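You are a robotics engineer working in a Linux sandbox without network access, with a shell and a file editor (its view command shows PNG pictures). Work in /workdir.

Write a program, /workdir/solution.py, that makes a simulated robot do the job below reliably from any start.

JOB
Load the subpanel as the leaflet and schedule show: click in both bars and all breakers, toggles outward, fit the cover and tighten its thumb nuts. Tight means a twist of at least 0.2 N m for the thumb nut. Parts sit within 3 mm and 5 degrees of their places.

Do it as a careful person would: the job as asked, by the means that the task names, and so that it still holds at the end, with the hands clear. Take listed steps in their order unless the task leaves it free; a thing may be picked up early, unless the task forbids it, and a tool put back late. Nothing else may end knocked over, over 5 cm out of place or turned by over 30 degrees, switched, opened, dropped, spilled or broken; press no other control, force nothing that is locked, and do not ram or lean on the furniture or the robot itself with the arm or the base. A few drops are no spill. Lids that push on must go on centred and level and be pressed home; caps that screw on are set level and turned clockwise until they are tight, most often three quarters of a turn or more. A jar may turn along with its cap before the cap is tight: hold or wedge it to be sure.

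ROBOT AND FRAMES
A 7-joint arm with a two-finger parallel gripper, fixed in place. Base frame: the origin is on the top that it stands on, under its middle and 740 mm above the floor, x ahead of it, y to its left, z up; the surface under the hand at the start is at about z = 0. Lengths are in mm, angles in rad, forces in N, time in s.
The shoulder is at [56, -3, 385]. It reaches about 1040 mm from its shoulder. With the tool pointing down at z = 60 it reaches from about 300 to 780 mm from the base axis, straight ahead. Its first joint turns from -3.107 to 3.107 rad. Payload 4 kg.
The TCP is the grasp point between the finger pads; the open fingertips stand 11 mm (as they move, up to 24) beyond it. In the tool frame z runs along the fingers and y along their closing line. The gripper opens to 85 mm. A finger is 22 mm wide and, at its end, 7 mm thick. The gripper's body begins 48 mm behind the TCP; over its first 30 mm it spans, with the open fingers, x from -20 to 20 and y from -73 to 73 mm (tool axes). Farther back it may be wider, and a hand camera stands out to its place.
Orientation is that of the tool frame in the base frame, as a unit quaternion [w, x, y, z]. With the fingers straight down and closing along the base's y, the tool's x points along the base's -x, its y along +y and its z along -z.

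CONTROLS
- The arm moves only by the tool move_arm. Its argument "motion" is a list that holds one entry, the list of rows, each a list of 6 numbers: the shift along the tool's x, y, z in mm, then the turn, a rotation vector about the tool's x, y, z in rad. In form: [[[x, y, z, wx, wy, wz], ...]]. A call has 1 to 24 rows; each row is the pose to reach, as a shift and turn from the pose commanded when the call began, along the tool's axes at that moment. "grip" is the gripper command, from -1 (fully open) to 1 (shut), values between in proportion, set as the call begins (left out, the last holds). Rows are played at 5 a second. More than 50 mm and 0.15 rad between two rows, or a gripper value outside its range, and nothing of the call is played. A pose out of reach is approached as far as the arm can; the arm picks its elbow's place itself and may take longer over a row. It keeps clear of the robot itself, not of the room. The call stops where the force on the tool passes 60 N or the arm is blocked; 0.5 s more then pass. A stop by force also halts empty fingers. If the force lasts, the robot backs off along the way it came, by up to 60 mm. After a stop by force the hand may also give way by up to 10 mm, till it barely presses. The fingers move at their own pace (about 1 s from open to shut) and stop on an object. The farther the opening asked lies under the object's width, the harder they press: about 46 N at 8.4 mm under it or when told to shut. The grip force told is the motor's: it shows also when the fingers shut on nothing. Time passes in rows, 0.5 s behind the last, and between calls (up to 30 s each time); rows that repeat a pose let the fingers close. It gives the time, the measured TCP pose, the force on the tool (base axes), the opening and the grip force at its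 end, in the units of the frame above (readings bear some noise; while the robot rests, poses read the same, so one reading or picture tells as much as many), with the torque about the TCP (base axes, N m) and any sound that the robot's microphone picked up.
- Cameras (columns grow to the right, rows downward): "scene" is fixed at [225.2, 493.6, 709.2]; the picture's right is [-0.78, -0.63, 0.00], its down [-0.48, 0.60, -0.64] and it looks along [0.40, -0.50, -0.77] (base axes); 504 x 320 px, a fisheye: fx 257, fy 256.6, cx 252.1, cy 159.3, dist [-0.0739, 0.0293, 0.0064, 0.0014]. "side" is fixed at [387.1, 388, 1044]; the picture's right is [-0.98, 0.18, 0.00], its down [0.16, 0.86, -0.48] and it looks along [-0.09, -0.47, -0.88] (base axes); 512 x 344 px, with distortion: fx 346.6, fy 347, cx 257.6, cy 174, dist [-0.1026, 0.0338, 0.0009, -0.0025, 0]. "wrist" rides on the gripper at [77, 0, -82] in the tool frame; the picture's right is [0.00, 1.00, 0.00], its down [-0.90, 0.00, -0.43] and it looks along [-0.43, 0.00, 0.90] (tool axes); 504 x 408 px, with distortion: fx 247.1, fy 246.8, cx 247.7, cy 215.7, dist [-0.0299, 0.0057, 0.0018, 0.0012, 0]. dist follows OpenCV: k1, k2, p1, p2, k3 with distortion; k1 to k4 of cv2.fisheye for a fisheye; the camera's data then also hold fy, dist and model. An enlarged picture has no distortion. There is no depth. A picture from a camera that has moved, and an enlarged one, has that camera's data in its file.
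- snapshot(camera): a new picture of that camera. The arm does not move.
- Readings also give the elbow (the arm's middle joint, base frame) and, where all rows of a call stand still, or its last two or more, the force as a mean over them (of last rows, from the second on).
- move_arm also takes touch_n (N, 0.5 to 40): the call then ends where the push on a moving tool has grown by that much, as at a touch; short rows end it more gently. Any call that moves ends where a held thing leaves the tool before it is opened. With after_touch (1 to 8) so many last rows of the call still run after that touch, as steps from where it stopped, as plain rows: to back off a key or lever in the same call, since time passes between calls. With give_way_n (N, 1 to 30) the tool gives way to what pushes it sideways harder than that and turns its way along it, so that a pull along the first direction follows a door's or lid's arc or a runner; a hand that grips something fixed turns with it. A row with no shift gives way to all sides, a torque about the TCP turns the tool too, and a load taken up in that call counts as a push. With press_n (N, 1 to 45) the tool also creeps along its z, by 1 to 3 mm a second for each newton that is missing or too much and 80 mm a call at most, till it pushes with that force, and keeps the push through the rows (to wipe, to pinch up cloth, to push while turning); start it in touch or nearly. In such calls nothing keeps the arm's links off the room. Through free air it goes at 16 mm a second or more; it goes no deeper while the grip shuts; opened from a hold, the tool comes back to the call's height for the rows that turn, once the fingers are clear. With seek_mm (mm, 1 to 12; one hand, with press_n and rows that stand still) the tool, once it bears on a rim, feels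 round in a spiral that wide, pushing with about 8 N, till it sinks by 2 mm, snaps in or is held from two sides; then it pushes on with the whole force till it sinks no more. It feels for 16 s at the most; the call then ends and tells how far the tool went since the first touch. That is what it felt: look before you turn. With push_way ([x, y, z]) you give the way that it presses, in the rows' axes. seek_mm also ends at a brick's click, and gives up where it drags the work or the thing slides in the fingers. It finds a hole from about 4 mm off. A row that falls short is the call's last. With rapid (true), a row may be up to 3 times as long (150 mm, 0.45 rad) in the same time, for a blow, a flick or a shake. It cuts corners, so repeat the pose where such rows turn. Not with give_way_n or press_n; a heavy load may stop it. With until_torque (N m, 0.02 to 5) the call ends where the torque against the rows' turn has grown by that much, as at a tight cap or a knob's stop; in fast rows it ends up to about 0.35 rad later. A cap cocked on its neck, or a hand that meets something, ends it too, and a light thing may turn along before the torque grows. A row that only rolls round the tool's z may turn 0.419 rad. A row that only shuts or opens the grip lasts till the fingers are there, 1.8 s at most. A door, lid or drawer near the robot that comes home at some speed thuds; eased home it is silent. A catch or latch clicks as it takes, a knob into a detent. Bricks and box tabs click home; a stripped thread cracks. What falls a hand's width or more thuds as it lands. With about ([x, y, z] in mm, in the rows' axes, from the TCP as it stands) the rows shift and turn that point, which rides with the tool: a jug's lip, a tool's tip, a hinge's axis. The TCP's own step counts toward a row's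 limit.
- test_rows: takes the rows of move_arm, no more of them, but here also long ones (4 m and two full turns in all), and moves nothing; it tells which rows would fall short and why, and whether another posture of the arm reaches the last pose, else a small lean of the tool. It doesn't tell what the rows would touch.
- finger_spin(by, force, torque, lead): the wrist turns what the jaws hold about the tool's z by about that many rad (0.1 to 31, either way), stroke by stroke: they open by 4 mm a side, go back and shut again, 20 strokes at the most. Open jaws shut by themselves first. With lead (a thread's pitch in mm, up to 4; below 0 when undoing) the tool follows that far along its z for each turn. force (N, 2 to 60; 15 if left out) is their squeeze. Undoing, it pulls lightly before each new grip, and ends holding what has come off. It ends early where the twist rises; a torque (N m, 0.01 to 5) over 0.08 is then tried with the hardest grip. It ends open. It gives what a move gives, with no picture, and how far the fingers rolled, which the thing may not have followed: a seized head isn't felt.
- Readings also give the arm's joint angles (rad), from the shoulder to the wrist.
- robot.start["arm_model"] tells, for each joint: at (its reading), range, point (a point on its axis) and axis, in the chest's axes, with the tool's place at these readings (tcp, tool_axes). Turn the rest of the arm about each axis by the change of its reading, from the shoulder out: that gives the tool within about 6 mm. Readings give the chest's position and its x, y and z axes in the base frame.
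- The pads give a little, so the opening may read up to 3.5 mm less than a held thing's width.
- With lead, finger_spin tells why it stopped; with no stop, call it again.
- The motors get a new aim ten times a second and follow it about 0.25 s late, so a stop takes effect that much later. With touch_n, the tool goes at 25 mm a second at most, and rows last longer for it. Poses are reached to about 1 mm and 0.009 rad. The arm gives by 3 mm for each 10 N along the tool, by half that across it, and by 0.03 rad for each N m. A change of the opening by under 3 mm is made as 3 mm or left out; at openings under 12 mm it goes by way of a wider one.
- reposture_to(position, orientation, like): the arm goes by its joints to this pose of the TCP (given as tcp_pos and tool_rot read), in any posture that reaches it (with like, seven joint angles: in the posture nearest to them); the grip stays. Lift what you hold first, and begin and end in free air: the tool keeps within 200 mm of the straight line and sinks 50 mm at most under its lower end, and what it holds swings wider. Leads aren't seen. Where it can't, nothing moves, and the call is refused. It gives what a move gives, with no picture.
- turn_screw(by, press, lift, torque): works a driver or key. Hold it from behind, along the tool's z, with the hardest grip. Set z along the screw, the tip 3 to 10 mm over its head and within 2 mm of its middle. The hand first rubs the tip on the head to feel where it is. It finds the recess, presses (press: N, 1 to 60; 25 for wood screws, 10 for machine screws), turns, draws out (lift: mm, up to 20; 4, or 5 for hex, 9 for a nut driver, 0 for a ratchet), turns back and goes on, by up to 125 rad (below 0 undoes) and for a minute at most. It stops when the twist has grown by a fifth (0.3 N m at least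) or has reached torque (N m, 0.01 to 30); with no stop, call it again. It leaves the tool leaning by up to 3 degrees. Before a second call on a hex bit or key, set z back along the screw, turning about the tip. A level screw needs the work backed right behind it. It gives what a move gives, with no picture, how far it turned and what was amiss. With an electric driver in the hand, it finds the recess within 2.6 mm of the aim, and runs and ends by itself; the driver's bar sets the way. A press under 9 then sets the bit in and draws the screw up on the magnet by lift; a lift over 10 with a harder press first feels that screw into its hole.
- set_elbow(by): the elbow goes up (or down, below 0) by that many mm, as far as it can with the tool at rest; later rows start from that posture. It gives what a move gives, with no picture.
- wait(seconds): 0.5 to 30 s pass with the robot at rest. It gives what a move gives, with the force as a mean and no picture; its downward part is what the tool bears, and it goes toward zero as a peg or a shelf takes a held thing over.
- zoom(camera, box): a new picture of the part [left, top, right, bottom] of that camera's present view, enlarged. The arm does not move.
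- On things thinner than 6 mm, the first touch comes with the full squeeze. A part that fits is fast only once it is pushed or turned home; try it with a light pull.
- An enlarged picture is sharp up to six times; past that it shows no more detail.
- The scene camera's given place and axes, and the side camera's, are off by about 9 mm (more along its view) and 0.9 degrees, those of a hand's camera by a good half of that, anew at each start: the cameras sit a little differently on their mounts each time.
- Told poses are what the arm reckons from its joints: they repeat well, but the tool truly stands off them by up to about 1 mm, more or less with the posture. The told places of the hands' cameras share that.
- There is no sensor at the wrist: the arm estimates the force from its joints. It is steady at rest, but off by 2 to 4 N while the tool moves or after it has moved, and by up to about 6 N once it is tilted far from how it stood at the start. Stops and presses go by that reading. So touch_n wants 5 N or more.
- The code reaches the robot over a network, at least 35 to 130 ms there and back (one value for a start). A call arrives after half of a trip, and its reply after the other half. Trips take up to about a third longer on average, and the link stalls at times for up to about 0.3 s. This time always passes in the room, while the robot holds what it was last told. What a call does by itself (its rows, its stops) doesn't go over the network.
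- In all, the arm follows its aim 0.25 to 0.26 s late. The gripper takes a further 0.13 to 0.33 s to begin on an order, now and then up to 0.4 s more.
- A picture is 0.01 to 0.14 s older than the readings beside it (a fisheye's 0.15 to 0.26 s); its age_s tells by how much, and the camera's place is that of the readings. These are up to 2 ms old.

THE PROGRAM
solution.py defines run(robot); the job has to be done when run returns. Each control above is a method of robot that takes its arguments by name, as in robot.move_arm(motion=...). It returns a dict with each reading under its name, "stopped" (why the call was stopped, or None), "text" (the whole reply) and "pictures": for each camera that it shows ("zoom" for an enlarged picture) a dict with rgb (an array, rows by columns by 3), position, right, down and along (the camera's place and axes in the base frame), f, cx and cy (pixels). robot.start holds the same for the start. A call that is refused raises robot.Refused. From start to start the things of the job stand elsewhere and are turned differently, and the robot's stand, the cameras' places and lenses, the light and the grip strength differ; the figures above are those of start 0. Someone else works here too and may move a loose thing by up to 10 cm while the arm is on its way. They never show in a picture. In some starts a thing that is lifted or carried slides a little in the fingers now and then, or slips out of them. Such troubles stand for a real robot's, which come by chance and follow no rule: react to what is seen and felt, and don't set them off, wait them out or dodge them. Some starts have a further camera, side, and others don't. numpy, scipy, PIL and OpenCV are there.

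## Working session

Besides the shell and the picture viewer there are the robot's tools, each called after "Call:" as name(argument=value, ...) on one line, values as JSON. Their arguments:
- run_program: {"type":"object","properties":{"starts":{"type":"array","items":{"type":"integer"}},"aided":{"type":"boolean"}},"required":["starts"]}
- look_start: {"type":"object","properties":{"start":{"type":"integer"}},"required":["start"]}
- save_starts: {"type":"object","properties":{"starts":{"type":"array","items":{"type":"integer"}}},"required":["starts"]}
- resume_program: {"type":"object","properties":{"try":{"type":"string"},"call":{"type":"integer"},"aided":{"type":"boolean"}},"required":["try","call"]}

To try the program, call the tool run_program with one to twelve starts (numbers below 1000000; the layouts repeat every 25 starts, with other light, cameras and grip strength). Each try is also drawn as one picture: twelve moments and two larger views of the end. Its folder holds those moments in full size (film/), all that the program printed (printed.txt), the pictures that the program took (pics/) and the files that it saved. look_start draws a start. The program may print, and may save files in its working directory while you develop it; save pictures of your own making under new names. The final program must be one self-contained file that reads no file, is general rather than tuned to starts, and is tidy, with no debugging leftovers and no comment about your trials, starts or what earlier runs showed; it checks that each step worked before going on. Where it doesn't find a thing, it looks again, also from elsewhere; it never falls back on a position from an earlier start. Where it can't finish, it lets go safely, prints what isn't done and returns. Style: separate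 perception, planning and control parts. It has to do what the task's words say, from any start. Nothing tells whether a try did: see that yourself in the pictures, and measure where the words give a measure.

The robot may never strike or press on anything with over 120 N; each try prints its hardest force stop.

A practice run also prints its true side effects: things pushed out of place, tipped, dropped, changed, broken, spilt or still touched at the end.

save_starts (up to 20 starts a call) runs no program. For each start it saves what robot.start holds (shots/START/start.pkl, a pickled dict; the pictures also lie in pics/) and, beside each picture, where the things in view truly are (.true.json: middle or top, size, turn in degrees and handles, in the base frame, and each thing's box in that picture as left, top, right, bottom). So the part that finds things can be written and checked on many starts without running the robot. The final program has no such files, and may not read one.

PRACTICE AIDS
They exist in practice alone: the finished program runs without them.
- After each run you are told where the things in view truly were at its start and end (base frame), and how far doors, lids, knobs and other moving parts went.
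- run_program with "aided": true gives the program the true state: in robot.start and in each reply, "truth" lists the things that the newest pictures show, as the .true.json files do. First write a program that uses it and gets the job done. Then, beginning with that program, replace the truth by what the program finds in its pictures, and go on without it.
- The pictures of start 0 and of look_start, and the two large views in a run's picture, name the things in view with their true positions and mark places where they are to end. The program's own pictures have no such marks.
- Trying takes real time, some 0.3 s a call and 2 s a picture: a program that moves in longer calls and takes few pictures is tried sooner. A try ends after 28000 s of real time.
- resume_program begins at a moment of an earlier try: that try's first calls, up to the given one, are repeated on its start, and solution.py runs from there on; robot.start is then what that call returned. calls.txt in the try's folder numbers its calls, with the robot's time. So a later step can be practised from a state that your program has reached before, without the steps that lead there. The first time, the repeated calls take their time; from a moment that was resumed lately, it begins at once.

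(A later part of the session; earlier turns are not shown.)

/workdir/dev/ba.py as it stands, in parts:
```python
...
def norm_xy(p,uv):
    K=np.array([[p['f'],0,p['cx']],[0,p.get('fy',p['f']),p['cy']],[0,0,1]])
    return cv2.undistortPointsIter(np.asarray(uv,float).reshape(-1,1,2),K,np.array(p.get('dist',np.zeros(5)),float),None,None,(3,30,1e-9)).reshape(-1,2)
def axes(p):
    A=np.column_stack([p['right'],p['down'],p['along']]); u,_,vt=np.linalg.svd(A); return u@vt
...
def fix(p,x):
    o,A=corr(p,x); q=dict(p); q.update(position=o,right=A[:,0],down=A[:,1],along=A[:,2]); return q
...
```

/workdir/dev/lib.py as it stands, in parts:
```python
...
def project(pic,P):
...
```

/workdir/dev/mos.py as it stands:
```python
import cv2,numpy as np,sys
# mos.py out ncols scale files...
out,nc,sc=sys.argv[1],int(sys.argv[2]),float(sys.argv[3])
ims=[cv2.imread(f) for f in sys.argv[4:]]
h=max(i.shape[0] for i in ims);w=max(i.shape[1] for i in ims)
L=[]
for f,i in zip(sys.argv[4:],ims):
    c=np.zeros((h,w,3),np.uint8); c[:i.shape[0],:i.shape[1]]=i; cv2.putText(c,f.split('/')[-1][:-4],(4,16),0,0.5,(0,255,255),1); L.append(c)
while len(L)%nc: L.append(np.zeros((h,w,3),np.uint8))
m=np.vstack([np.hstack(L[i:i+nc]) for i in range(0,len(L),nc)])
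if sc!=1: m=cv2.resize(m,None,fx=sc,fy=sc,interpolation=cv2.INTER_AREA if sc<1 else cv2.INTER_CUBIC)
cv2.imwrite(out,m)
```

View /workdir/tmp/a.png

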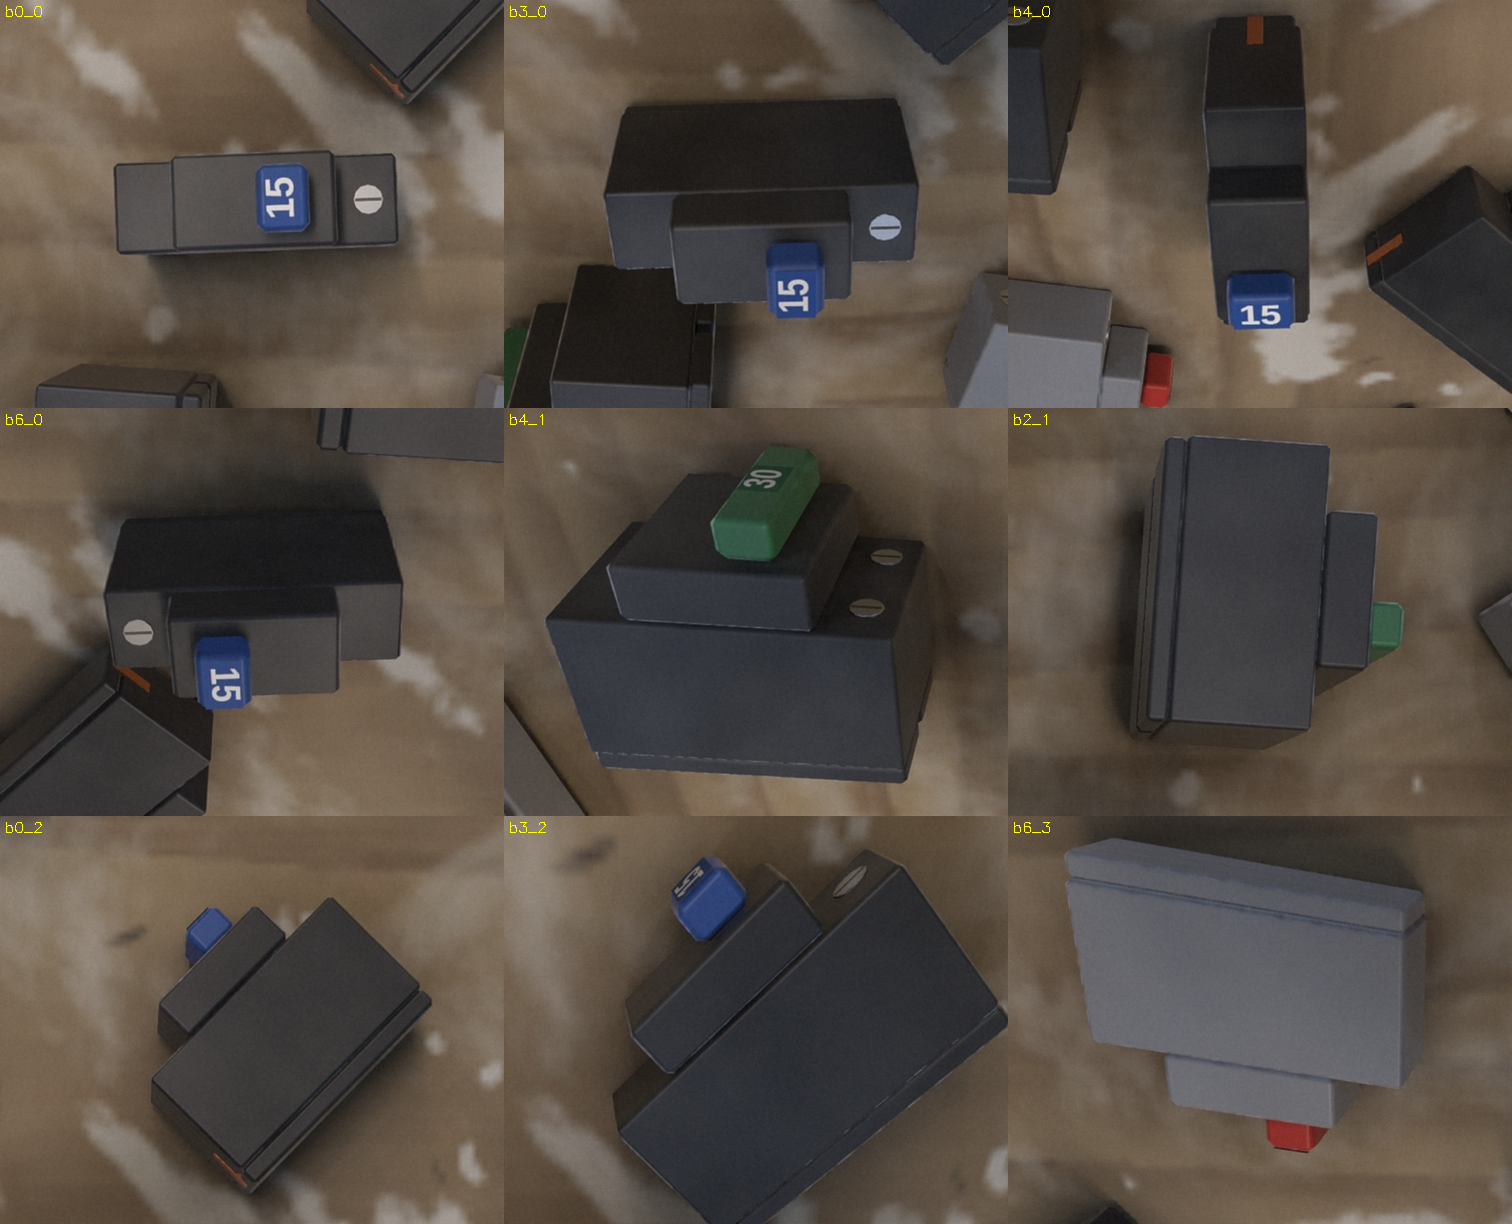

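```bash
cd /workdir; cat > dev/tri.py <<'EOF'
import sys; sys.path.insert(0,'/workdir/dev')
from ba import *
X8=np.array([-.66,-.5,3.0,*np.radians([-.3,0,-.33])])
def L(f,x=X8): return fix(pickle.load(open(f+'.pkl','rb')),x)
def ray(p,uv):
    d=axes(p)@np.r_[norm_xy(p,[uv])[0],1]; return p['position'],d/np.linalg.norm(d)
def tri(*obs):
    A=np.zeros((3,3));b=np.zeros(3);R=[ray(p,uv) for p,uv in obs]
    for o,d in R: M=np.eye(3)-np.outer(d,d);A+=M;b+=M@o
    X=np.linalg.solve(A,b); return X,max(np.linalg.norm(np.cross(X-o,d)) for o,d in R)
def onz(p,uv,z):
    o,d=ray(p,uv); return o+d*(z-o[2])/d[2]
if __name__=='__main__':
    a=L('runs/006_start8/v0_2');b=L('runs/006_start8/v7_2')
    pan=lambda X:np.array([100-X[1],X[0]-310,X[2]])
    for n,u,v in [('tip',(92,80),(96,154)),('collar',(92,100),(100,187)),('wall',(416,64),(275,78)),('floor',(354,125),(272,159)),('grid',(254,175),(238,202)),('lip in',(307,194),(281,172)),('lip out',(354,194),(301,163)),('bus',(92,171),(132,257))]:
        X,e=tri((a,u),(b,v)); print(n,pan(X),round(e,2))
EOF
python3 dev/tri.py; cd runs/007_start8;  python3 /workdir/dev/mos.py /workdir/tmp/a.png 3 1 c0_0.png c1_0.png c2_1.png c0_3.png c3_3.png c4_3.png c0_4.png c3_4.png c4_2.png
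```

```text
tip [  -0.55 -105.01   83.39] 0.43
collar [  -0.45 -107.64   60.72] 0.18
wall [-145.31 -124.82   60.76] 0.13
floor [-144.26 -122.58    0.33] 0.95
grid [-84.74 -90.01  14.96] 0.01
lip in [-103.19  -72.16   39.72] 0.07
lip out [-127.47  -75.96   32.17] 1.84
bus [ -1.26 -88.68  21.65] 0.94
```

View /workdir/tmp/a.png

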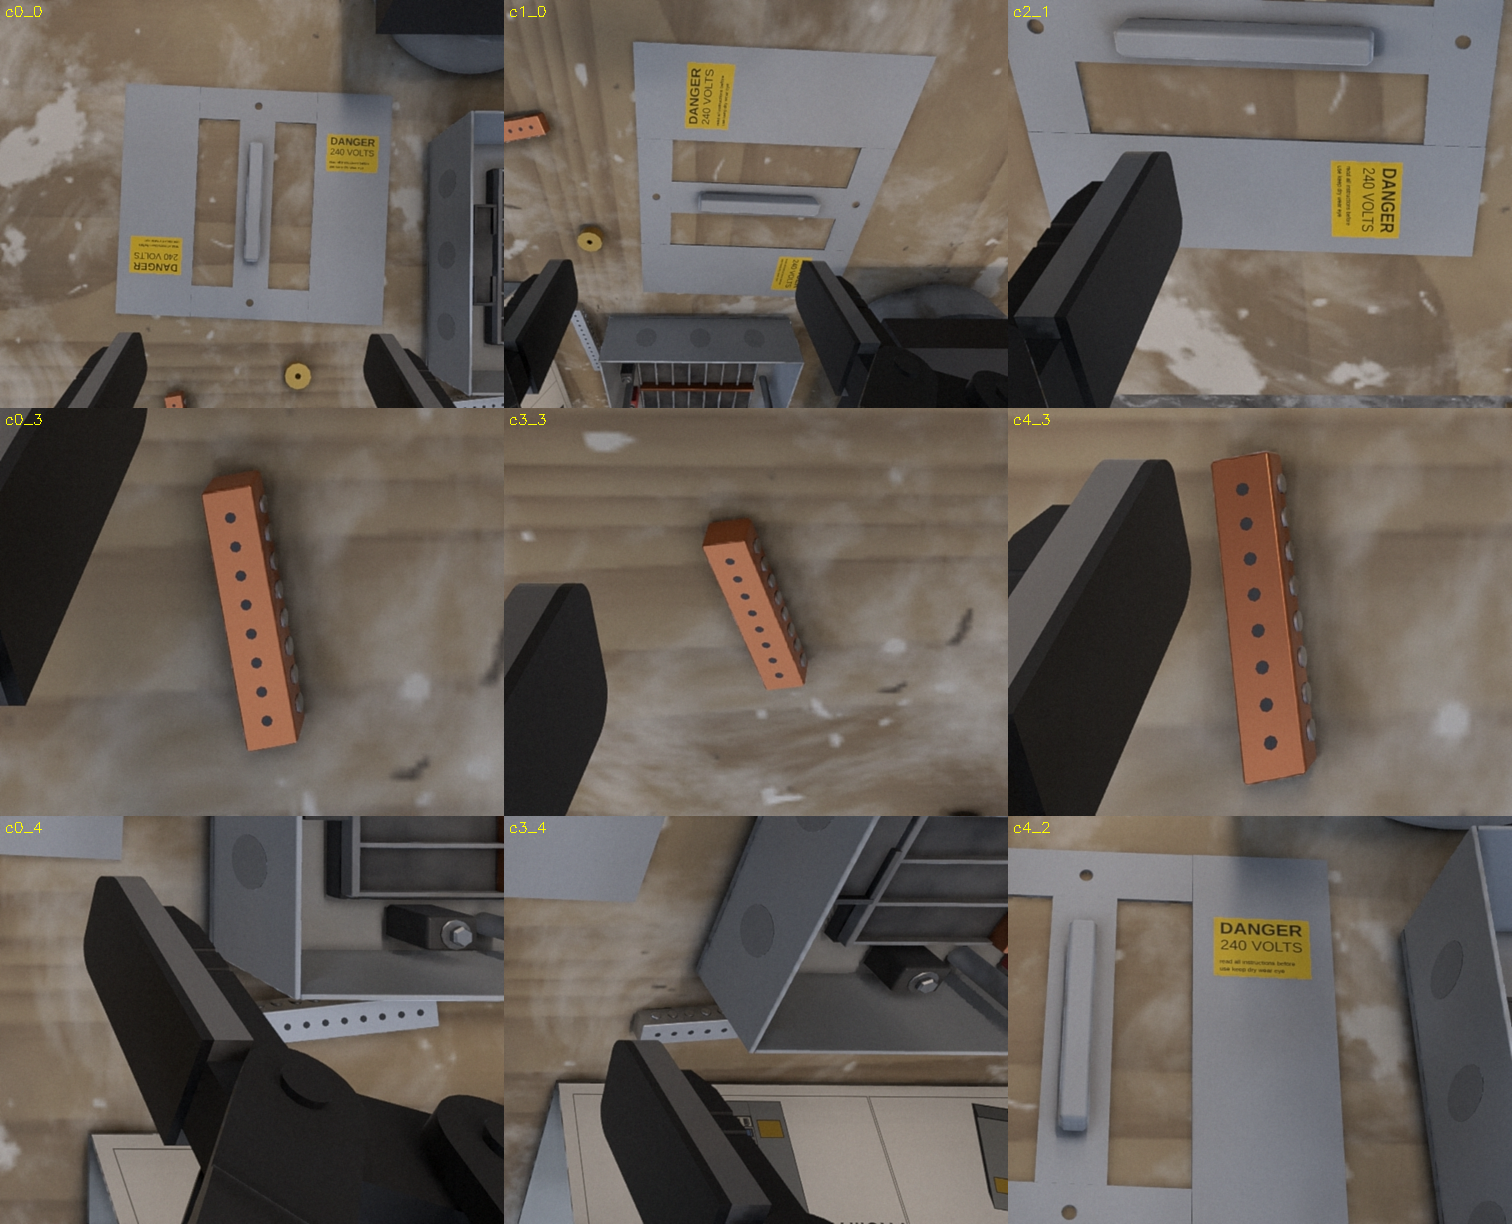

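```bash
cd /workdir; cat > dev/efit.py <<'EOF'
import sys; sys.path.insert(0,'/workdir/dev')
from tri import *
from scipy.ndimage import map_coordinates
def box_edges(lo,hi,step,n_fixed=None):
    P=[];T=[]
    for a in range(3):
        b,c=(a+1)%3,(a+2)%3; n=max(1,int((hi[a]-lo[a]-2)/step)) if n_fixed is None else n_fixed[a]
        t=lo[a]+1+(np.arange(n)+.5)/n*(hi[a]-lo[a]-2) if hi[a]-lo[a]>3 else []
        for u in (lo[b],hi[b]):
            for v in (lo[c],hi[c]):
                for s in t:
                    p=np.zeros(3);p[a]=s;p[b]=u;p[c]=v;P.append(p);T.append(np.eye(3)[a])
    return P,T
def hidden(P,eye,boxes,eps=.25):
    lo=boxes[:,0]+eps;hi=boxes[:,1]-eps; d=(eye-P)[:,None]; d=np.where(abs(d)<1e-9,1e-9,d)
    t0=(lo-P[:,None])/d;t1=(hi-P[:,None])/d
    a=np.minimum(t0,t1).max(2);b=np.maximum(t0,t1).min(2)
    return ((a<b)&(b>0)&(a<1)).any(1)
def samples(boxes,rings,step,ref=None):
    P=[];T=[]
    for i,(lo,hi) in enumerate(boxes):
        r=boxes[i] if ref is None else ref[i]
        nf=[max(1,int((r[1][a]-r[0][a]-2)/step)) for a in range(3)]
        for a in range(3):
            if r[1][a]-r[0][a]<=3: continue
            b,c=(a+1)%3,(a+2)%3; t=lo[a]+1+(np.arange(nf[a])+.5)/nf[a]*(hi[a]-lo[a]-2)
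            for u in (lo[b],hi[b]):
                for v in (lo[c],hi[c]):
                    p=np.zeros((len(t),3));p[:,a]=t;p[:,b]=u;p[:,c]=v;P.append(p);T.append(np.tile(np.eye(3)[a],(len(t),1)))
    for x,y,z,r in rings:
        a=np.arange(24)*np.pi/12; P.append(np.c_[x+r*np.cos(a),y+r*np.sin(a),np.full(24,z)]);T.append(np.c_[-np.sin(a),np.cos(a),0*a])
    return np.vstack(P),np.vstack(T)
FING=np.array([[[-12,42,-30],[12,52,12]],[[-12,-52,-30],[12,-42,12]],[[-20,42,-110],[20,75,-18]],[[-20,-75,-110],[20,-42,-18]]],float)
def feat(p):
    if 'g' not in p: p['g']=cv2.GaussianBlur(np.sqrt(p['rgb'].astype(np.float32)+4),(0,0),.7)
    return p['g']
def search(p,P,T,w):
    uv=project(p,P); t=project(p,P+T*.5)-uv; t/=np.linalg.norm(t,axis=1)[:,None]+1e-9; n=np.c_[-t[:,1],t[:,0]]
    s=np.arange(-w-1,w+1.01,.5); g=feat(p)
    G=uv[:,None,None]+s[None,:,None,None]*n[:,None,None]+np.array([-2,0,2.])[None,None,:,None]*t[:,None,None]
    v=cv2.remap(g,G[...,0].reshape(len(P),-1).astype(np.float32),G[...,1].reshape(len(P),-1).astype(np.float32),cv2.INTER_LINEAR).reshape(len(P),len(s),3,3).mean(2)
    d=np.linalg.norm(v[:,2:]-v[:,:-2],axis=2); s=s[1:-1]
    pk=(d[:,1:-1]>d[:,:-2])&(d[:,1:-1]>=d[:,2:]); sc=np.where(pk,np.minimum(d[:,1:-1],1.0)*np.exp(-.5*(s[1:-1]/w*1.3)**2),0)
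    k=sc.argmax(1)+1; i=np.arange(len(P)); a,b,c=d[i,k-1],d[i,k],d[i,k+1]
    off=s[k]+.5*np.clip((a-c)/(2*(a+c-2*b)-1e-9),-.5,.5)
    return uv+off[:,None]*n,n,(sc.max(1)>0)&(b>.15)
def pose(x,y,yaw,z=0,R=np.eye(3)): return np.array([x,y,z]),rot([0,0,1],yaw)@R
def geofit(pics,model,par,free,ws=(3,2,1.2,.8),step=3,out=None,calib=False,percam=False):
    "model(par)->boxes,rings,(t,R)"
    par=dict(par); ref=np.array(model(par)[0],float); xc=np.zeros((len(pics),6))
    for wmm in ws:
        B,Rg,(t,R)=model(par); B=np.array(B,float); P,T=samples(B,Rg,step,ref); obs=[]
        for n,p in enumerate(pics):
            q=fix(p,xc[n]); W=P@R.T+t; uv=project(q,W); h,w=p['rgb'].shape[:2]
            ok=(uv>6).all(1)&(uv[:,0]<w-6)&(uv[:,1]<h-6)&((W-q['position'])@q['along']>20)
            ok&=~hidden(P,R.T@(q['position']-t),B)&~hidden((W-p['tcp'])@p['rot'],p['rot'].T@(q['position']-p['tcp']),FING,0)
            idx=np.where(ok)[0]
            if len(idx)<10: obs.append(None); continue
            q['g']=feat(p); px=p['f']/np.median((W[idx]-q['position'])@q['along'])
            m,nn,g=search(q,W[idx],T[idx]@R.T,max(1.5,wmm*px)); obs.append((idx[g],m[g],nn[g],px))
        keys=sorted({round(float(p['position']@[1,.37,.11])) for p in pics}); grp=[keys.index(round(float(p['position']@[1,.37,.11]))) for p in pics]
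        def res(v):
            pp=dict(par); pp.update(zip(free,v[:len(free)])); B,Rg,(t,R)=model(pp); W=samples(np.array(B,float),Rg,step,ref)[0]@R.T+t
            e=v[len(free):]; r=[]
            for n,(p,o) in enumerate(zip(pics,obs)):
                if o is None: continue
                x=np.zeros(6)
                if calib: x=e[:6]*[1,1,1,.004,.004,.004]
                if percam: x=x+np.r_[e[6*calib+3*grp[n]:][:3],0,0,0]
                xc[n]=x; r.append(((project(fix(p,x),W[o[0]])-o[1])*o[2]).sum(1)/o[3])
            return np.concatenate(r+[e*.3])
        v0=np.r_[[par[k] for k in free],np.zeros(6*calib+3*len(keys)*percam) if wmm==ws[0] else s.x[len(free):]]
        s=least_squares(res,v0,loss='cauchy',f_scale=wmm/4,diff_step=None,max_nfev=12); r=res(s.x); par.update(zip(free,s.x))
    print('n',len(r),'med',np.median(abs(r)).round(3),{k:round(float(par[k]),2) for k in free},s.x[len(free):][:6])
    if out:
        B,Rg,(t,R)=model(par);B=np.array(B,float); P,T=samples(B,Rg,.8)
        for n,p in enumerate(pics):
            q=fix(p,xc[n]); im=cv2.resize(p['rgb'][:,:,::-1],None,fx=2,fy=2,interpolation=cv2.INTER_CUBIC); im=np.clip(im*1.4,0,255).astype(np.uint8)
            uv=(project(q,P[~hidden(P,R.T@(q['position']-t),B)]@R.T+t)+.5)*2-.5
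            for u,v in np.round(uv).astype(int):
                if 0<=u<im.shape[1] and 0<=v<im.shape[0]: im[v,u]=(0,255,0)
            cv2.imwrite(f'{out}{n}.png',im)
    return par
EOF
cat > dev/g_panel.py <<'EOF'
from efit import *
def model(p):
    globals().update(p)
    B=[[[-wx,-wy,0],[-wx+wt,wy,wz]],[[wx-wt,-wy,0],[wx,wy,wz]],[[-wx,-wy,0],[wx,-wy+wt,wz]],[[-wx,wy-wt,0],[wx,wy,wz]]]
    B+=[[[-bx,-by,0],[bx,by,bz]]]
    B+=[[[s*gx-gt/2,-gy,0],[s*gx+gt/2,gy,gz]] for s in(-1,1)]
    B+=[[[-gx,k*pitch-dt/2,0],[gx,k*pitch+dt/2,dz]] for k in np.arange(-2.5,3)]
    B+=[[[-gx,s*ey-et/2,0],[gx,s*ey+et/2,ez]] for s in(-1,1)]
    B+=[[[-gx,-gy,0],[gx,gy,fz]]]
    for cx,cy,hl,gap in((-nx,ny,nl,ng),(mx,my,ml,mg)):
        B+=[[[cx-hw,cy-hl,0],[cx+hw,cy+hl,hz]]]
        for s in(-1,1):
            B+=[[[cx-hw,cy+s*(hl-lt/2)-lt/2,hz-4],[cx+hw,cy+s*(hl-lt/2)+lt/2,lz]]]
            for u in(-1,1):
                y0,y1=sorted((cy+s*gap,cy+s*hl)); B+=[[[cx+u*(hw-lt/2)-lt/2,y0,hz-4],[cx+u*(hw-lt/2)+lt/2,y1,lz]]]
    Rg=[(0,s*sy,sz,sr) for s in(-1,1)]+[(0,s*sy,cz,cr) for s in(-1,1)]
    return B,Rg,pose(X,Y,yaw)
par=dict(X=310,Y=100,yaw=-90,wx=145,wy=125,wt=1.5,wz=60.5,bx=2.5,by=89,bz=22,gx=82,gt=3,gy=90,gz=15,pitch=25.4,dt=1.4,dz=12,ey=89.5,et=2,ez=12,fz=8,nx=113,ny=0,nl=73,ng=20,mx=113,my=0,ml=48,mg=20,hw=10,hz=35,lt=2,lz=40,sy=107,sz=84,sr=2.5,cz=61,cr=5)
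pics=[L(f[:-4]) for f in sorted(glob.glob('runs/006_start8/v?_?.pkl'))]
par=geofit(pics,model,par,['X','Y','yaw'],ws=(3,1.5),calib=True,step=6)
par=geofit(pics,model,par,[k for k in par if k not in('wx','wy')],ws=(2,1.5,1,.7,.7),calib=True,percam=True,step=5,out='tmp/o')
EOF
time PYTHONPATH=dev python3 dev/g_panel.py; python3 dev/mos.py tmp/a.png 2 1 tmp/o2.png tmp/o30.png
```

```text
Traceback (most recent call last):
  File "/workdir/dev/g_panel.py", line 1, in <module>
    from efit import *
  File "/workdir/dev/efit.py", line 2, in <module>
    from tri import *
  File "/workdir/dev/tri.py", line 2, in <module>
    from ba import *
  File "/workdir/dev/ba.py", line 2, in <module>
    from lib import *
  File "/workdir/dev/lib.py", line 1, in <module>
    import numpy as np, cv2, pickle, time
ModuleNotFoundError: No module named 'cv2'

real	0m0.094s
user	0m0.129s
sys	0m0.016s
[ WARN:0@0.006] global loadsave.cpp:275 findDecoder imread_('tmp/o2.png'): can't open/read file: check file path/integrity
[ WARN:0@0.006] global loadsave.cpp:275 findDecoder imread_('tmp/o30.png'): can't open/read file: check file path/integrity
Traceback (most recent call last):
  File "/workdir/dev/mos.py", line 5, in <module>
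    h=max(i.shape[0] for i in ims);w=max(i.shape[1] for i in ims)
  File "/workdir/dev/mos.py", line 5, in <genexpr>
    h=max(i.shape[0] for i in ims);w=max(i.shape[1] for i in ims)
          ^^^^^^^
AttributeError: 'NoneType' object has no attribute 'shape'
```

View /workdir/tmp/a.png

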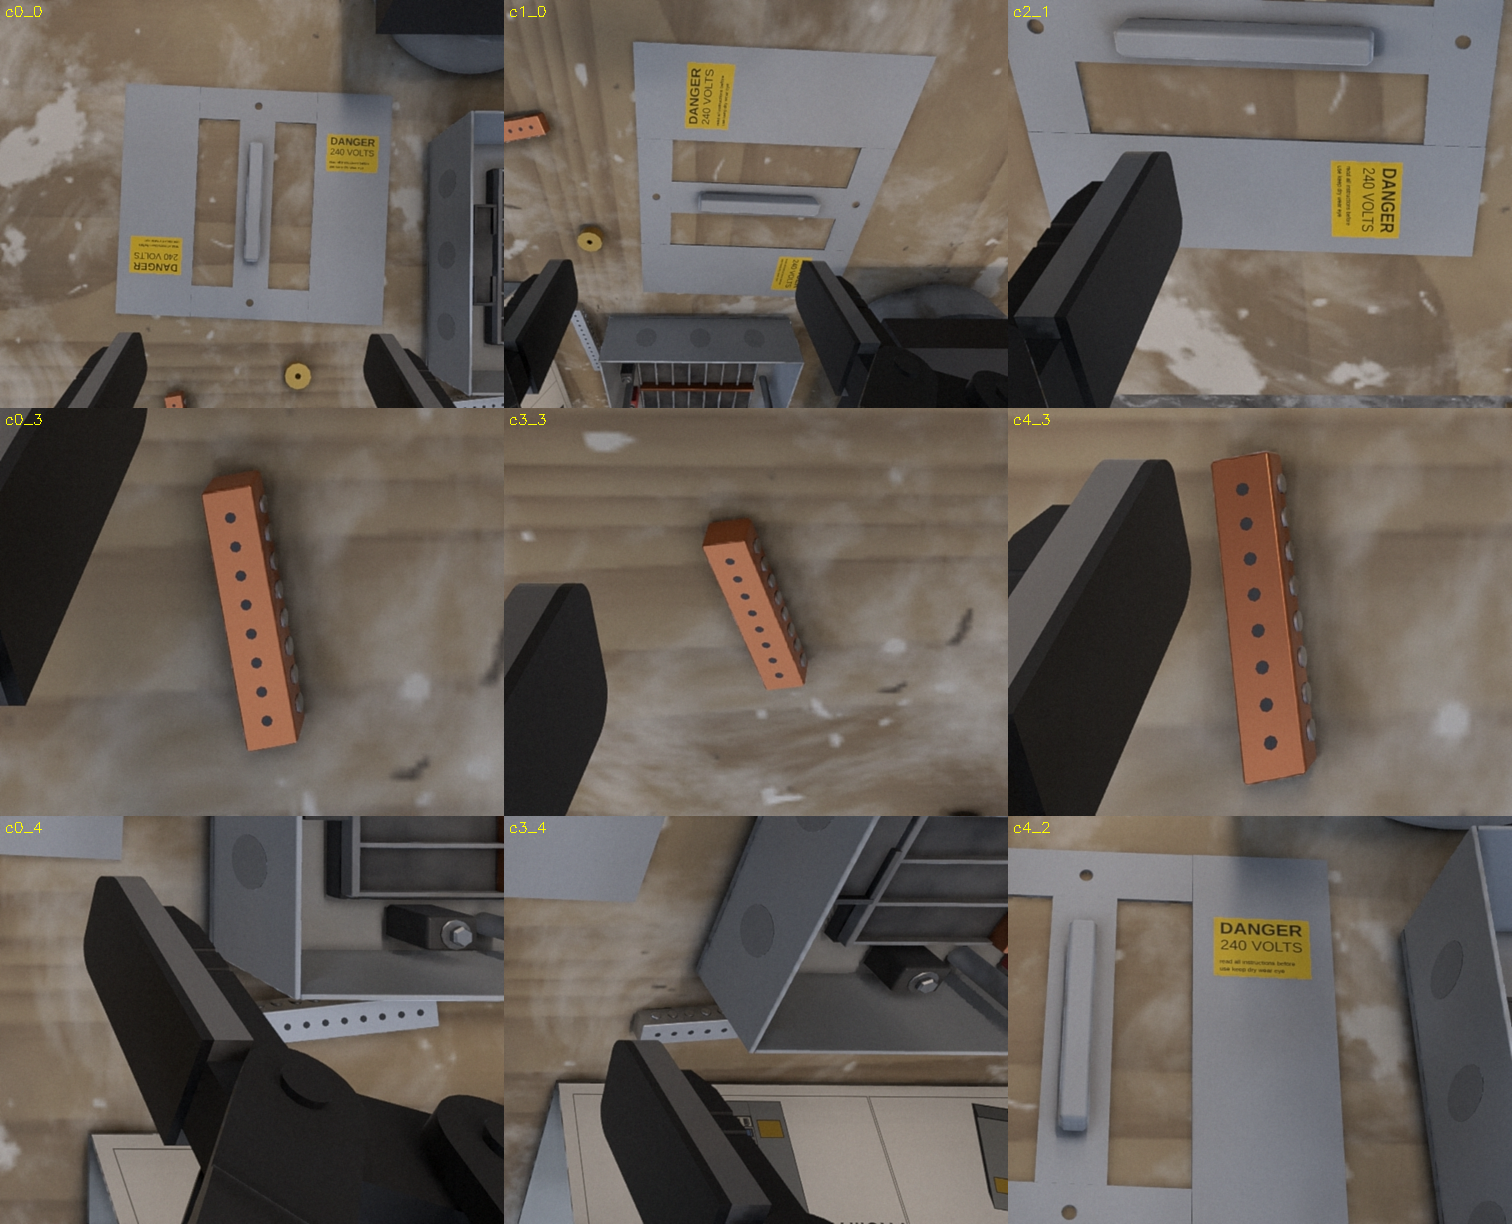

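```bash
cd /workdir; time python3 dev/g_panel.py && python3 dev/mos.py tmp/a.png 2 0.9 tmp/o2.png tmp/o30.png
```

```text
n 17991 med 0.564 {'X': 310.22, 'Y': 100.15, 'yaw': -89.77} [-0.13 -1.72  0.6  -1.08 -0.07 -1.09]
n 2076 med 0.098 {'X': 310.63, 'Y': 100.02, 'yaw': -89.96, 'wt': 0.0, 'wz': 61.36, 'bx': 2.45, 'by': 90.52, 'bz': 22.68, 'gx': 83.93, 'gt': 4.02, 'gy': 91.66, 'gz': 14.91, 'pitch': 26.09, 'dt': 2.3, 'dz': 11.93, 'ey': 90.78, 'et': 1.98, 'ez': 9.18, 'fz': 453.88, 'nx': 113.49, 'ny': -0.04, 'nl': 75.41, 'ng': 20.53, 'mx': 113.52, 'my': 0.07, 'ml': 48.47, 'mg': 20.62, 'hw': 10.47, 'hz': 32.78, 'lt': 2.99, 'lz': 36.1, 'sy': 107.69, 'sz': 81.81, 'sr': 2.02, 'cz': 61.1, 'cr': 5.39} [-0.32  0.71 -2.19  1.35  0.08 -0.13]
real	0m21.341s
user	0m28.184s
sys	0m0.644s
```

```bash
cd /workdir; sed -i 's/return np.concatenate(r+\[e\*.3\])/return np.concatenate(r+[e*.3,np.zeros(0)])/; s/s=least_squares(res,v0,loss=/b=np.r_[np.full(len(free),wmm),np.full(len(v0)-len(free),8.)]; s=least_squares(res,v0,bounds=(v0-b,v0+b),loss=/' dev/efit.py
sed -i 's/^par=dict.*/par=dict(X=310,Y=100,yaw=-90,wx=145,wy=125,wt=1.5,wz=61,bx=2.5,by=91,bz=22,gx=83,gt=3,gy=92,gz=15,pitch=26,dt=2,dz=12,ey=91,et=2,ez=12,fz=8,nx=113.5,ny=0,nl=74,ng=20,mx=113.5,my=0,ml=48.5,mg=20,hw=10.5,hz=33,lt=3,lz=37,sy=107.5,sz=84,sr=2.5,cz=61,cr=5.5)/' dev/g_panel.py;  python3 dev/g_panel.py && python3 dev/mos.py tmp/a.png 2 0.9 tmp/o2.png tmp/o30.png
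```

```text
n 18279 med 0.497 {'X': 310.35, 'Y': 100.02, 'yaw': -89.57} [-0.26 -0.28  0.55  0.13  0.08 -1.81]
n 20892 med 0.138 {'X': 310.92, 'Y': 100.02, 'yaw': -89.8, 'wt': 2.51, 'wz': 61.31, 'bx': 2.34, 'by': 89.17, 'bz': 22.46, 'gx': 83.27, 'gt': 3.39, 'gy': 90.62, 'gz': 13.21, 'pitch': 25.45, 'dt': 2.25, 'dz': 14.52, 'ey': 89.23, 'et': 2.26, 'ez': 13.85, 'fz': 2.1, 'nx': 113.15, 'ny': 0.04, 'nl': 73.21, 'ng': 20.09, 'mx': 113.12, 'my': 0.03, 'ml': 48.16, 'mg': 20.11, 'hw': 10.18, 'hz': 33.81, 'lt': 2.51, 'lz': 37.48, 'sy': 106.65, 'sz': 80.93, 'sr': 1.95, 'cz': 60.74, 'cr': 5.53} [-0.57 -0.14  1.76  0.09  0.22 -0.91]
```

View /workdir/tmp/a.png

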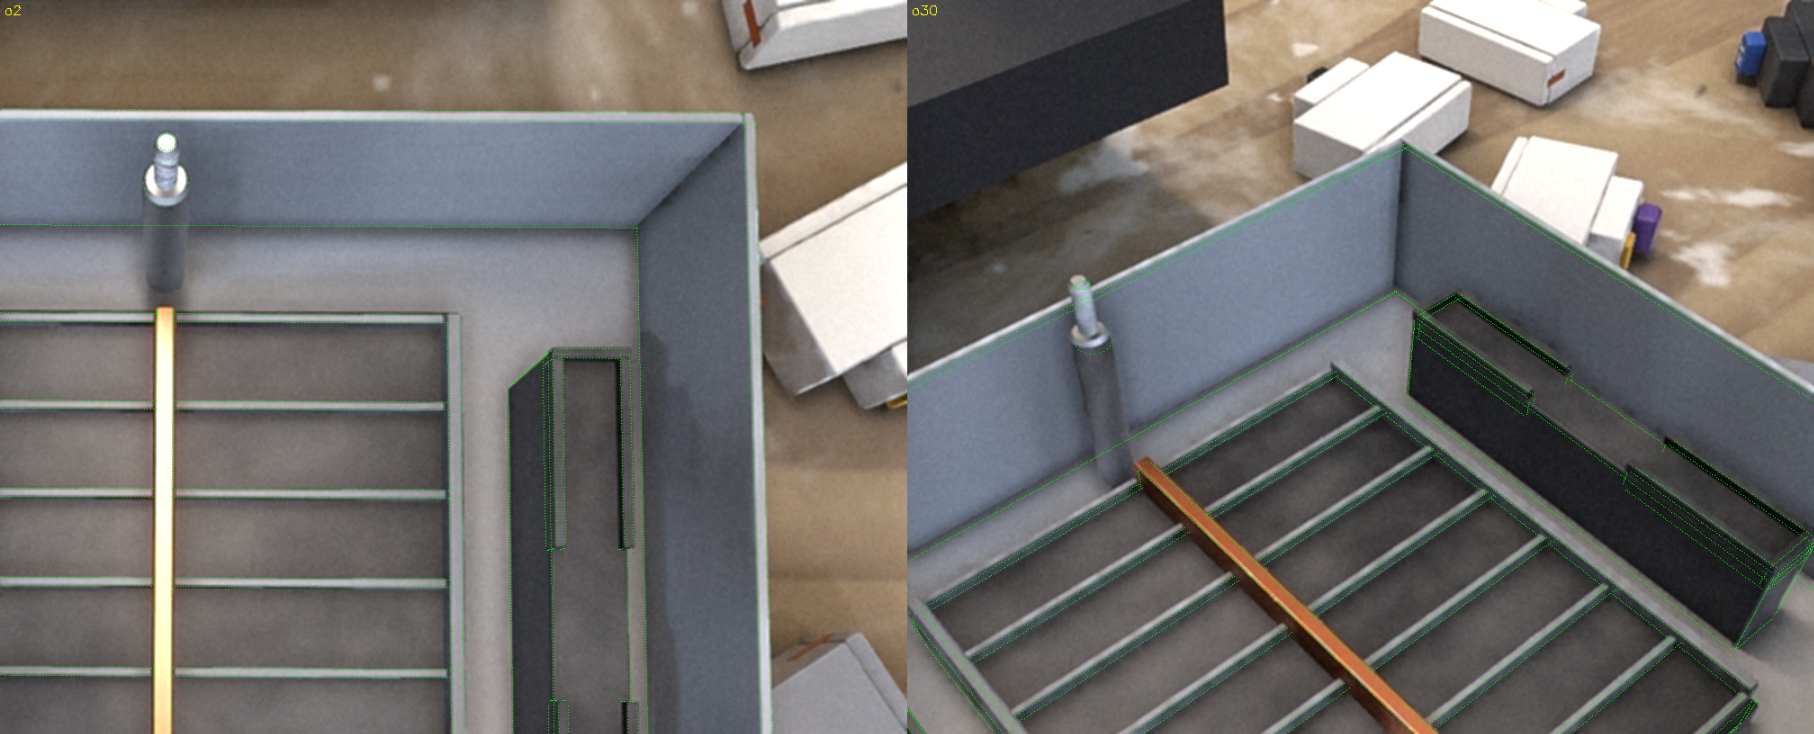

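```bash
cd /workdir; sed -i 's/^par=dict.*/par=dict(X=310,Y=100,yaw=-90,wx=145,wy=125,wt=2,wz=61,bx=2.5,by=89,bz=22,gx=83.3,gt=3.4,gy=90.5,gz=15,pitch=25.4,dt=2,dz=14,ey=89,et=2,ez=14,fz=10,nx=113,ny=0,nl=73,ng=20,mx=113,my=0,ml=48,mg=20,hw=10.2,hz=34,lt=2.5,lz=38,sy=107,sz=83,sr=2.2,cz=61,cr=5.5)/; s/ws=(2,1.5,1,.7,.7)/ws=(1.2,1,.7,.7)/' dev/g_panel.py;  python3 dev/g_panel.py
cat > dev/g_br.py <<'EOF'
from efit import *
def mk(lying):
  def model(p):
    globals().update(p)
    B=[[[-l0,-w0,0],[l0,w0,h0]],[[-l1,-w1,h0],[l1,w1,h1]],[[r0,-w2,h1],[r1,w2,h2]],[[t0,-w3,h2],[t1,w3,h3]]]
    if lying: 
        R=rot([0,0,1],yaw)@rot([1,0,0],90*lying); return B,[],(np.array([X,Y,w1])-R@[0,0,34],R)
    return B,[],pose(X,Y,yaw)
  return model
base=dict(l0=38,w0=11.4,h0=5,l1=38,w1=12.4,h1=46,r0=-22,r1=22,w2=12,h2=58,t0=2,t1=14,w3=8,h3=68)
F=list(base)+['X','Y','yaw']
def pics(k): return [L(f[:-4]) for f in sorted(glob.glob(f'runs/007_start8/b?_{k}.pkl'))]
for k,ly,X,Y,yaw,dbl in[(0,0,284,457,92,0),(2,1,200,503,-44,0),(2,-1,200,503,-44,0),(2,1,200,503,136,0),(2,-1,200,503,136,0),(1,1,370,407,-4,1),(1,-1,370,407,-4,1),(1,1,370,407,176,1),(1,-1,370,407,176,1),(1,1,370,407,86,1),(1,-1,370,407,86,1),(1,1,370,407,-94,1),(1,-1,370,407,-94,1)]:
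    par=dict(base,X=X,Y=Y,yaw=yaw)
    if dbl: par.update(w0=24.1,w1=25.1,w2=24.7,w3=20)
    print(k,ly,yaw,end=' ')
    par=geofit(pics(k),mk(ly),par,['X','Y','yaw'],ws=(4,3,1.5),step=3)
EOF
python3 dev/g_br.py
```

```text
n 18330 med 0.417 {'X': 310.52, 'Y': 100.02, 'yaw': -89.66} [-0.52 -0.46  1.39 -0.04  0.23 -1.45]
n 20726 med 0.145 {'X': 310.94, 'Y': 100.01, 'yaw': -89.86, 'wt': 2.51, 'wz': 61.27, 'bx': 2.37, 'by': 88.58, 'bz': 24.32, 'gx': 82.66, 'gt': 3.38, 'gy': 90.1, 'gz': 15.38, 'pitch': 25.43, 'dt': 2.24, 'dz': 14.79, 'ey': 89.16, 'et': 2.25, 'ez': 14.12, 'fz': 6.4, 'nx': 113.1, 'ny': -0.08, 'nl': 73.07, 'ng': 20.08, 'mx': 113.09, 'my': -0.02, 'ml': 48.15, 'mg': 20.13, 'hw': 10.13, 'hz': 34.33, 'lt': 2.37, 'lz': 37.27, 'sy': 105.9, 'sz': 83.2, 'sr': 2.0, 'cz': 62.51, 'cr': 5.43} [-0.48 -0.48  2.02 -0.19  0.13 -0.66]
0 0 92 n 1083 med 0.396 {'X': 284.77, 'Y': 456.6, 'yaw': 92.49} []
2 1 -44 n 1119 med 0.456 {'X': 201.3, 'Y': 503.45, 'yaw': -43.96} []
2 -1 -44 n 499 med 0.508 {'X': 202.5, 'Y': 504.35, 'yaw': -46.45} []
2 1 136 n 446 med 0.533 {'X': 202.19, 'Y': 504.18, 'yaw': 135.56} []
2 -1 136 n 1214 med 0.51 {'X': 201.5, 'Y': 503.37, 'yaw': 136.05} []
1 1 -4 n 1401 med 0.405 {'X': 371.0, 'Y': 407.44, 'yaw': -3.85} []
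1 -1 -4 n 572 med 0.479 {'X': 371.26, 'Y': 408.02, 'yaw': -3.0} []
1 1 176 n 595 med 0.551 {'X': 370.99, 'Y': 408.47, 'yaw': 177.31} []
1 -1 176 n 1466 med 0.404 {'X': 371.12, 'Y': 407.48, 'yaw': 176.24} []
1 1 86 n 735 med 0.408 {'X': 367.02, 'Y': 404.13, 'yaw': 86.11} []
1 -1 86 n 712 med 0.543 {'X': 371.33, 'Y': 405.05, 'yaw': 81.76} []
1 1 -94 n 721 med 0.545 {'X': 371.33, 'Y': 405.0, 'yaw': -98.21} []
1 -1 -94 n 742 med 0.433 {'X': 367.12, 'Y': 404.42, 'yaw': -93.59} []
```

```bash
cd /workdir; python3 - <<'EOF'
import re
s=open('dev/g_br.py').read()
s=s[:s.index('for k,ly')]
s+='''
for k,ly,X,Y,yaw,dbl in[(0,0,284.7,456.6,92.4,0),(2,-1,201.4,503.4,136,0),(2,1,201.4,503.4,-44,0),(1,-1,371,407.4,176,1),(1,1,371,407.4,-4,1),(3,1,351,561,-99,0),(3,-1,351,561,81,0)]:
    par=dict(base,X=X,Y=Y,yaw=yaw)
    if dbl: par.update(w0=24.1,w1=25.1,w2=24.7,w3=20)
    print(k,ly,yaw,end=' ')
    par=geofit(pics(k),mk(ly),par,F,ws=(2.5,2,1.5,1,.7),step=1.5,percam=True,out=f'tmp/o{k}{ly}_')
'''
open('dev/g_br.py','w').write(s)
EOF
python3 dev/g_br.py; python3 dev/mos.py tmp/a.png 3 0.6 tmp/o00_0.png tmp/o00_3.png tmp/o2-1_0.png tmp/o1-1_4.png tmp/o1-1_2.png tmp/o3-1_5.png
```

```text
0 0 92.4 n 2696 med 0.125 {'l0': 37.69, 'w0': 11.62, 'h0': 0.15, 'l1': 37.66, 'w1': 11.83, 'h1': 42.46, 'r0': -20.63, 'r1': 20.92, 'w2': 11.9, 'h2': 55.53, 't0': 1.18, 't1': 14.02, 'w3': 7.95, 'h3': 65.45, 'X': 284.9, 'Y': 457.2, 'yaw': 92.55} [-0.65 -1.33 -1.82 -0.48 -1.41  1.97]
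2 -1 136 n 2909 med 0.097 {'l0': 36.78, 'w0': 10.61, 'h0': 5.14, 'l1': 37.01, 'w1': 12.02, 'h1': 42.93, 'r0': -19.94, 'r1': 20.0, 'w2': 12.05, 'h2': 56.71, 't0': 2.7, 't1': 13.4, 'w3': 6.88, 'h3': 67.19, 'X': 201.96, 'Y': 502.7, 'yaw': 135.92} [-0.66  0.57 -0.04 -1.06 -0.09 -1.18]
2 1 -44 n 2755 med 0.113 {'l0': 36.66, 'w0': 10.42, 'h0': 5.17, 'l1': 36.98, 'w1': 11.98, 'h1': 42.88, 'r0': -19.96, 'r1': 20.02, 'w2': 12.17, 'h2': 56.63, 't0': -0.62, 't1': 12.34, 'w3': 9.02, 'h3': 68.48, 'X': 202.04, 'Y': 502.66, 'yaw': -44.08} [-0.9   0.52 -0.12 -0.93 -0.04 -0.36]
1 -1 176 n 3499 med 0.096 {'l0': 37.27, 'w0': 23.44, 'h0': 5.08, 'l1': 37.18, 'w1': 24.58, 'h1': 43.46, 'r0': -20.26, 'r1': 20.17, 'w2': 24.69, 'h2': 56.8, 't0': 1.77, 't1': 13.0, 'w3': 20.31, 'h3': 66.57, 'X': 370.53, 'Y': 407.23, 'yaw': 176.26} [-0.25 -0.5  -1.78 -0.02  0.25 -1.63]
1 1 -4 n 3298 med 0.1 {'l0': 37.28, 'w0': 23.5, 'h0': 5.08, 'l1': 37.19, 'w1': 24.49, 'h1': 43.46, 'r0': -20.16, 'r1': 20.26, 'w2': 24.56, 'h2': 56.9, 't0': 4.8, 't1': 16.61, 'w3': 18.99, 'h3': 67.82, 'X': 370.59, 'Y': 407.22, 'yaw': -3.74} [-0.32 -0.38 -0.84  0.03  0.24 -2.17]
3 1 -99 n 2996 med 0.132 {'l0': 36.9, 'w0': 11.0, 'h0': 5.43, 'l1': 37.38, 'w1': 11.98, 'h1': 43.01, 'r0': -20.22, 'r1': 20.4, 'w2': 12.01, 'h2': 57.42, 't0': 2.0, 't1': 12.9, 'w3': 7.45, 'h3': 67.11, 'X': 350.25, 'Y': 560.82, 'yaw': -99.6} [-1.61 -0.39 -2.93 -0.51  0.02  0.83]
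3 -1 81 n 2831 med 0.142 {'l0': 36.91, 'w0': 11.1, 'h0': 5.45, 'l1': 37.38, 'w1': 12.0, 'h1': 43.0, 'r0': -20.36, 'r1': 20.19, 'w2': 12.09, 'h2': 57.63, 't0': 2.27, 't1': 12.57, 'w3': 4.67, 'h3': 65.38, 'X': 350.18, 'Y': 560.77, 'yaw': 80.47} [-1.86 -0.5  -3.66 -0.3  -0.07  0.25]
```

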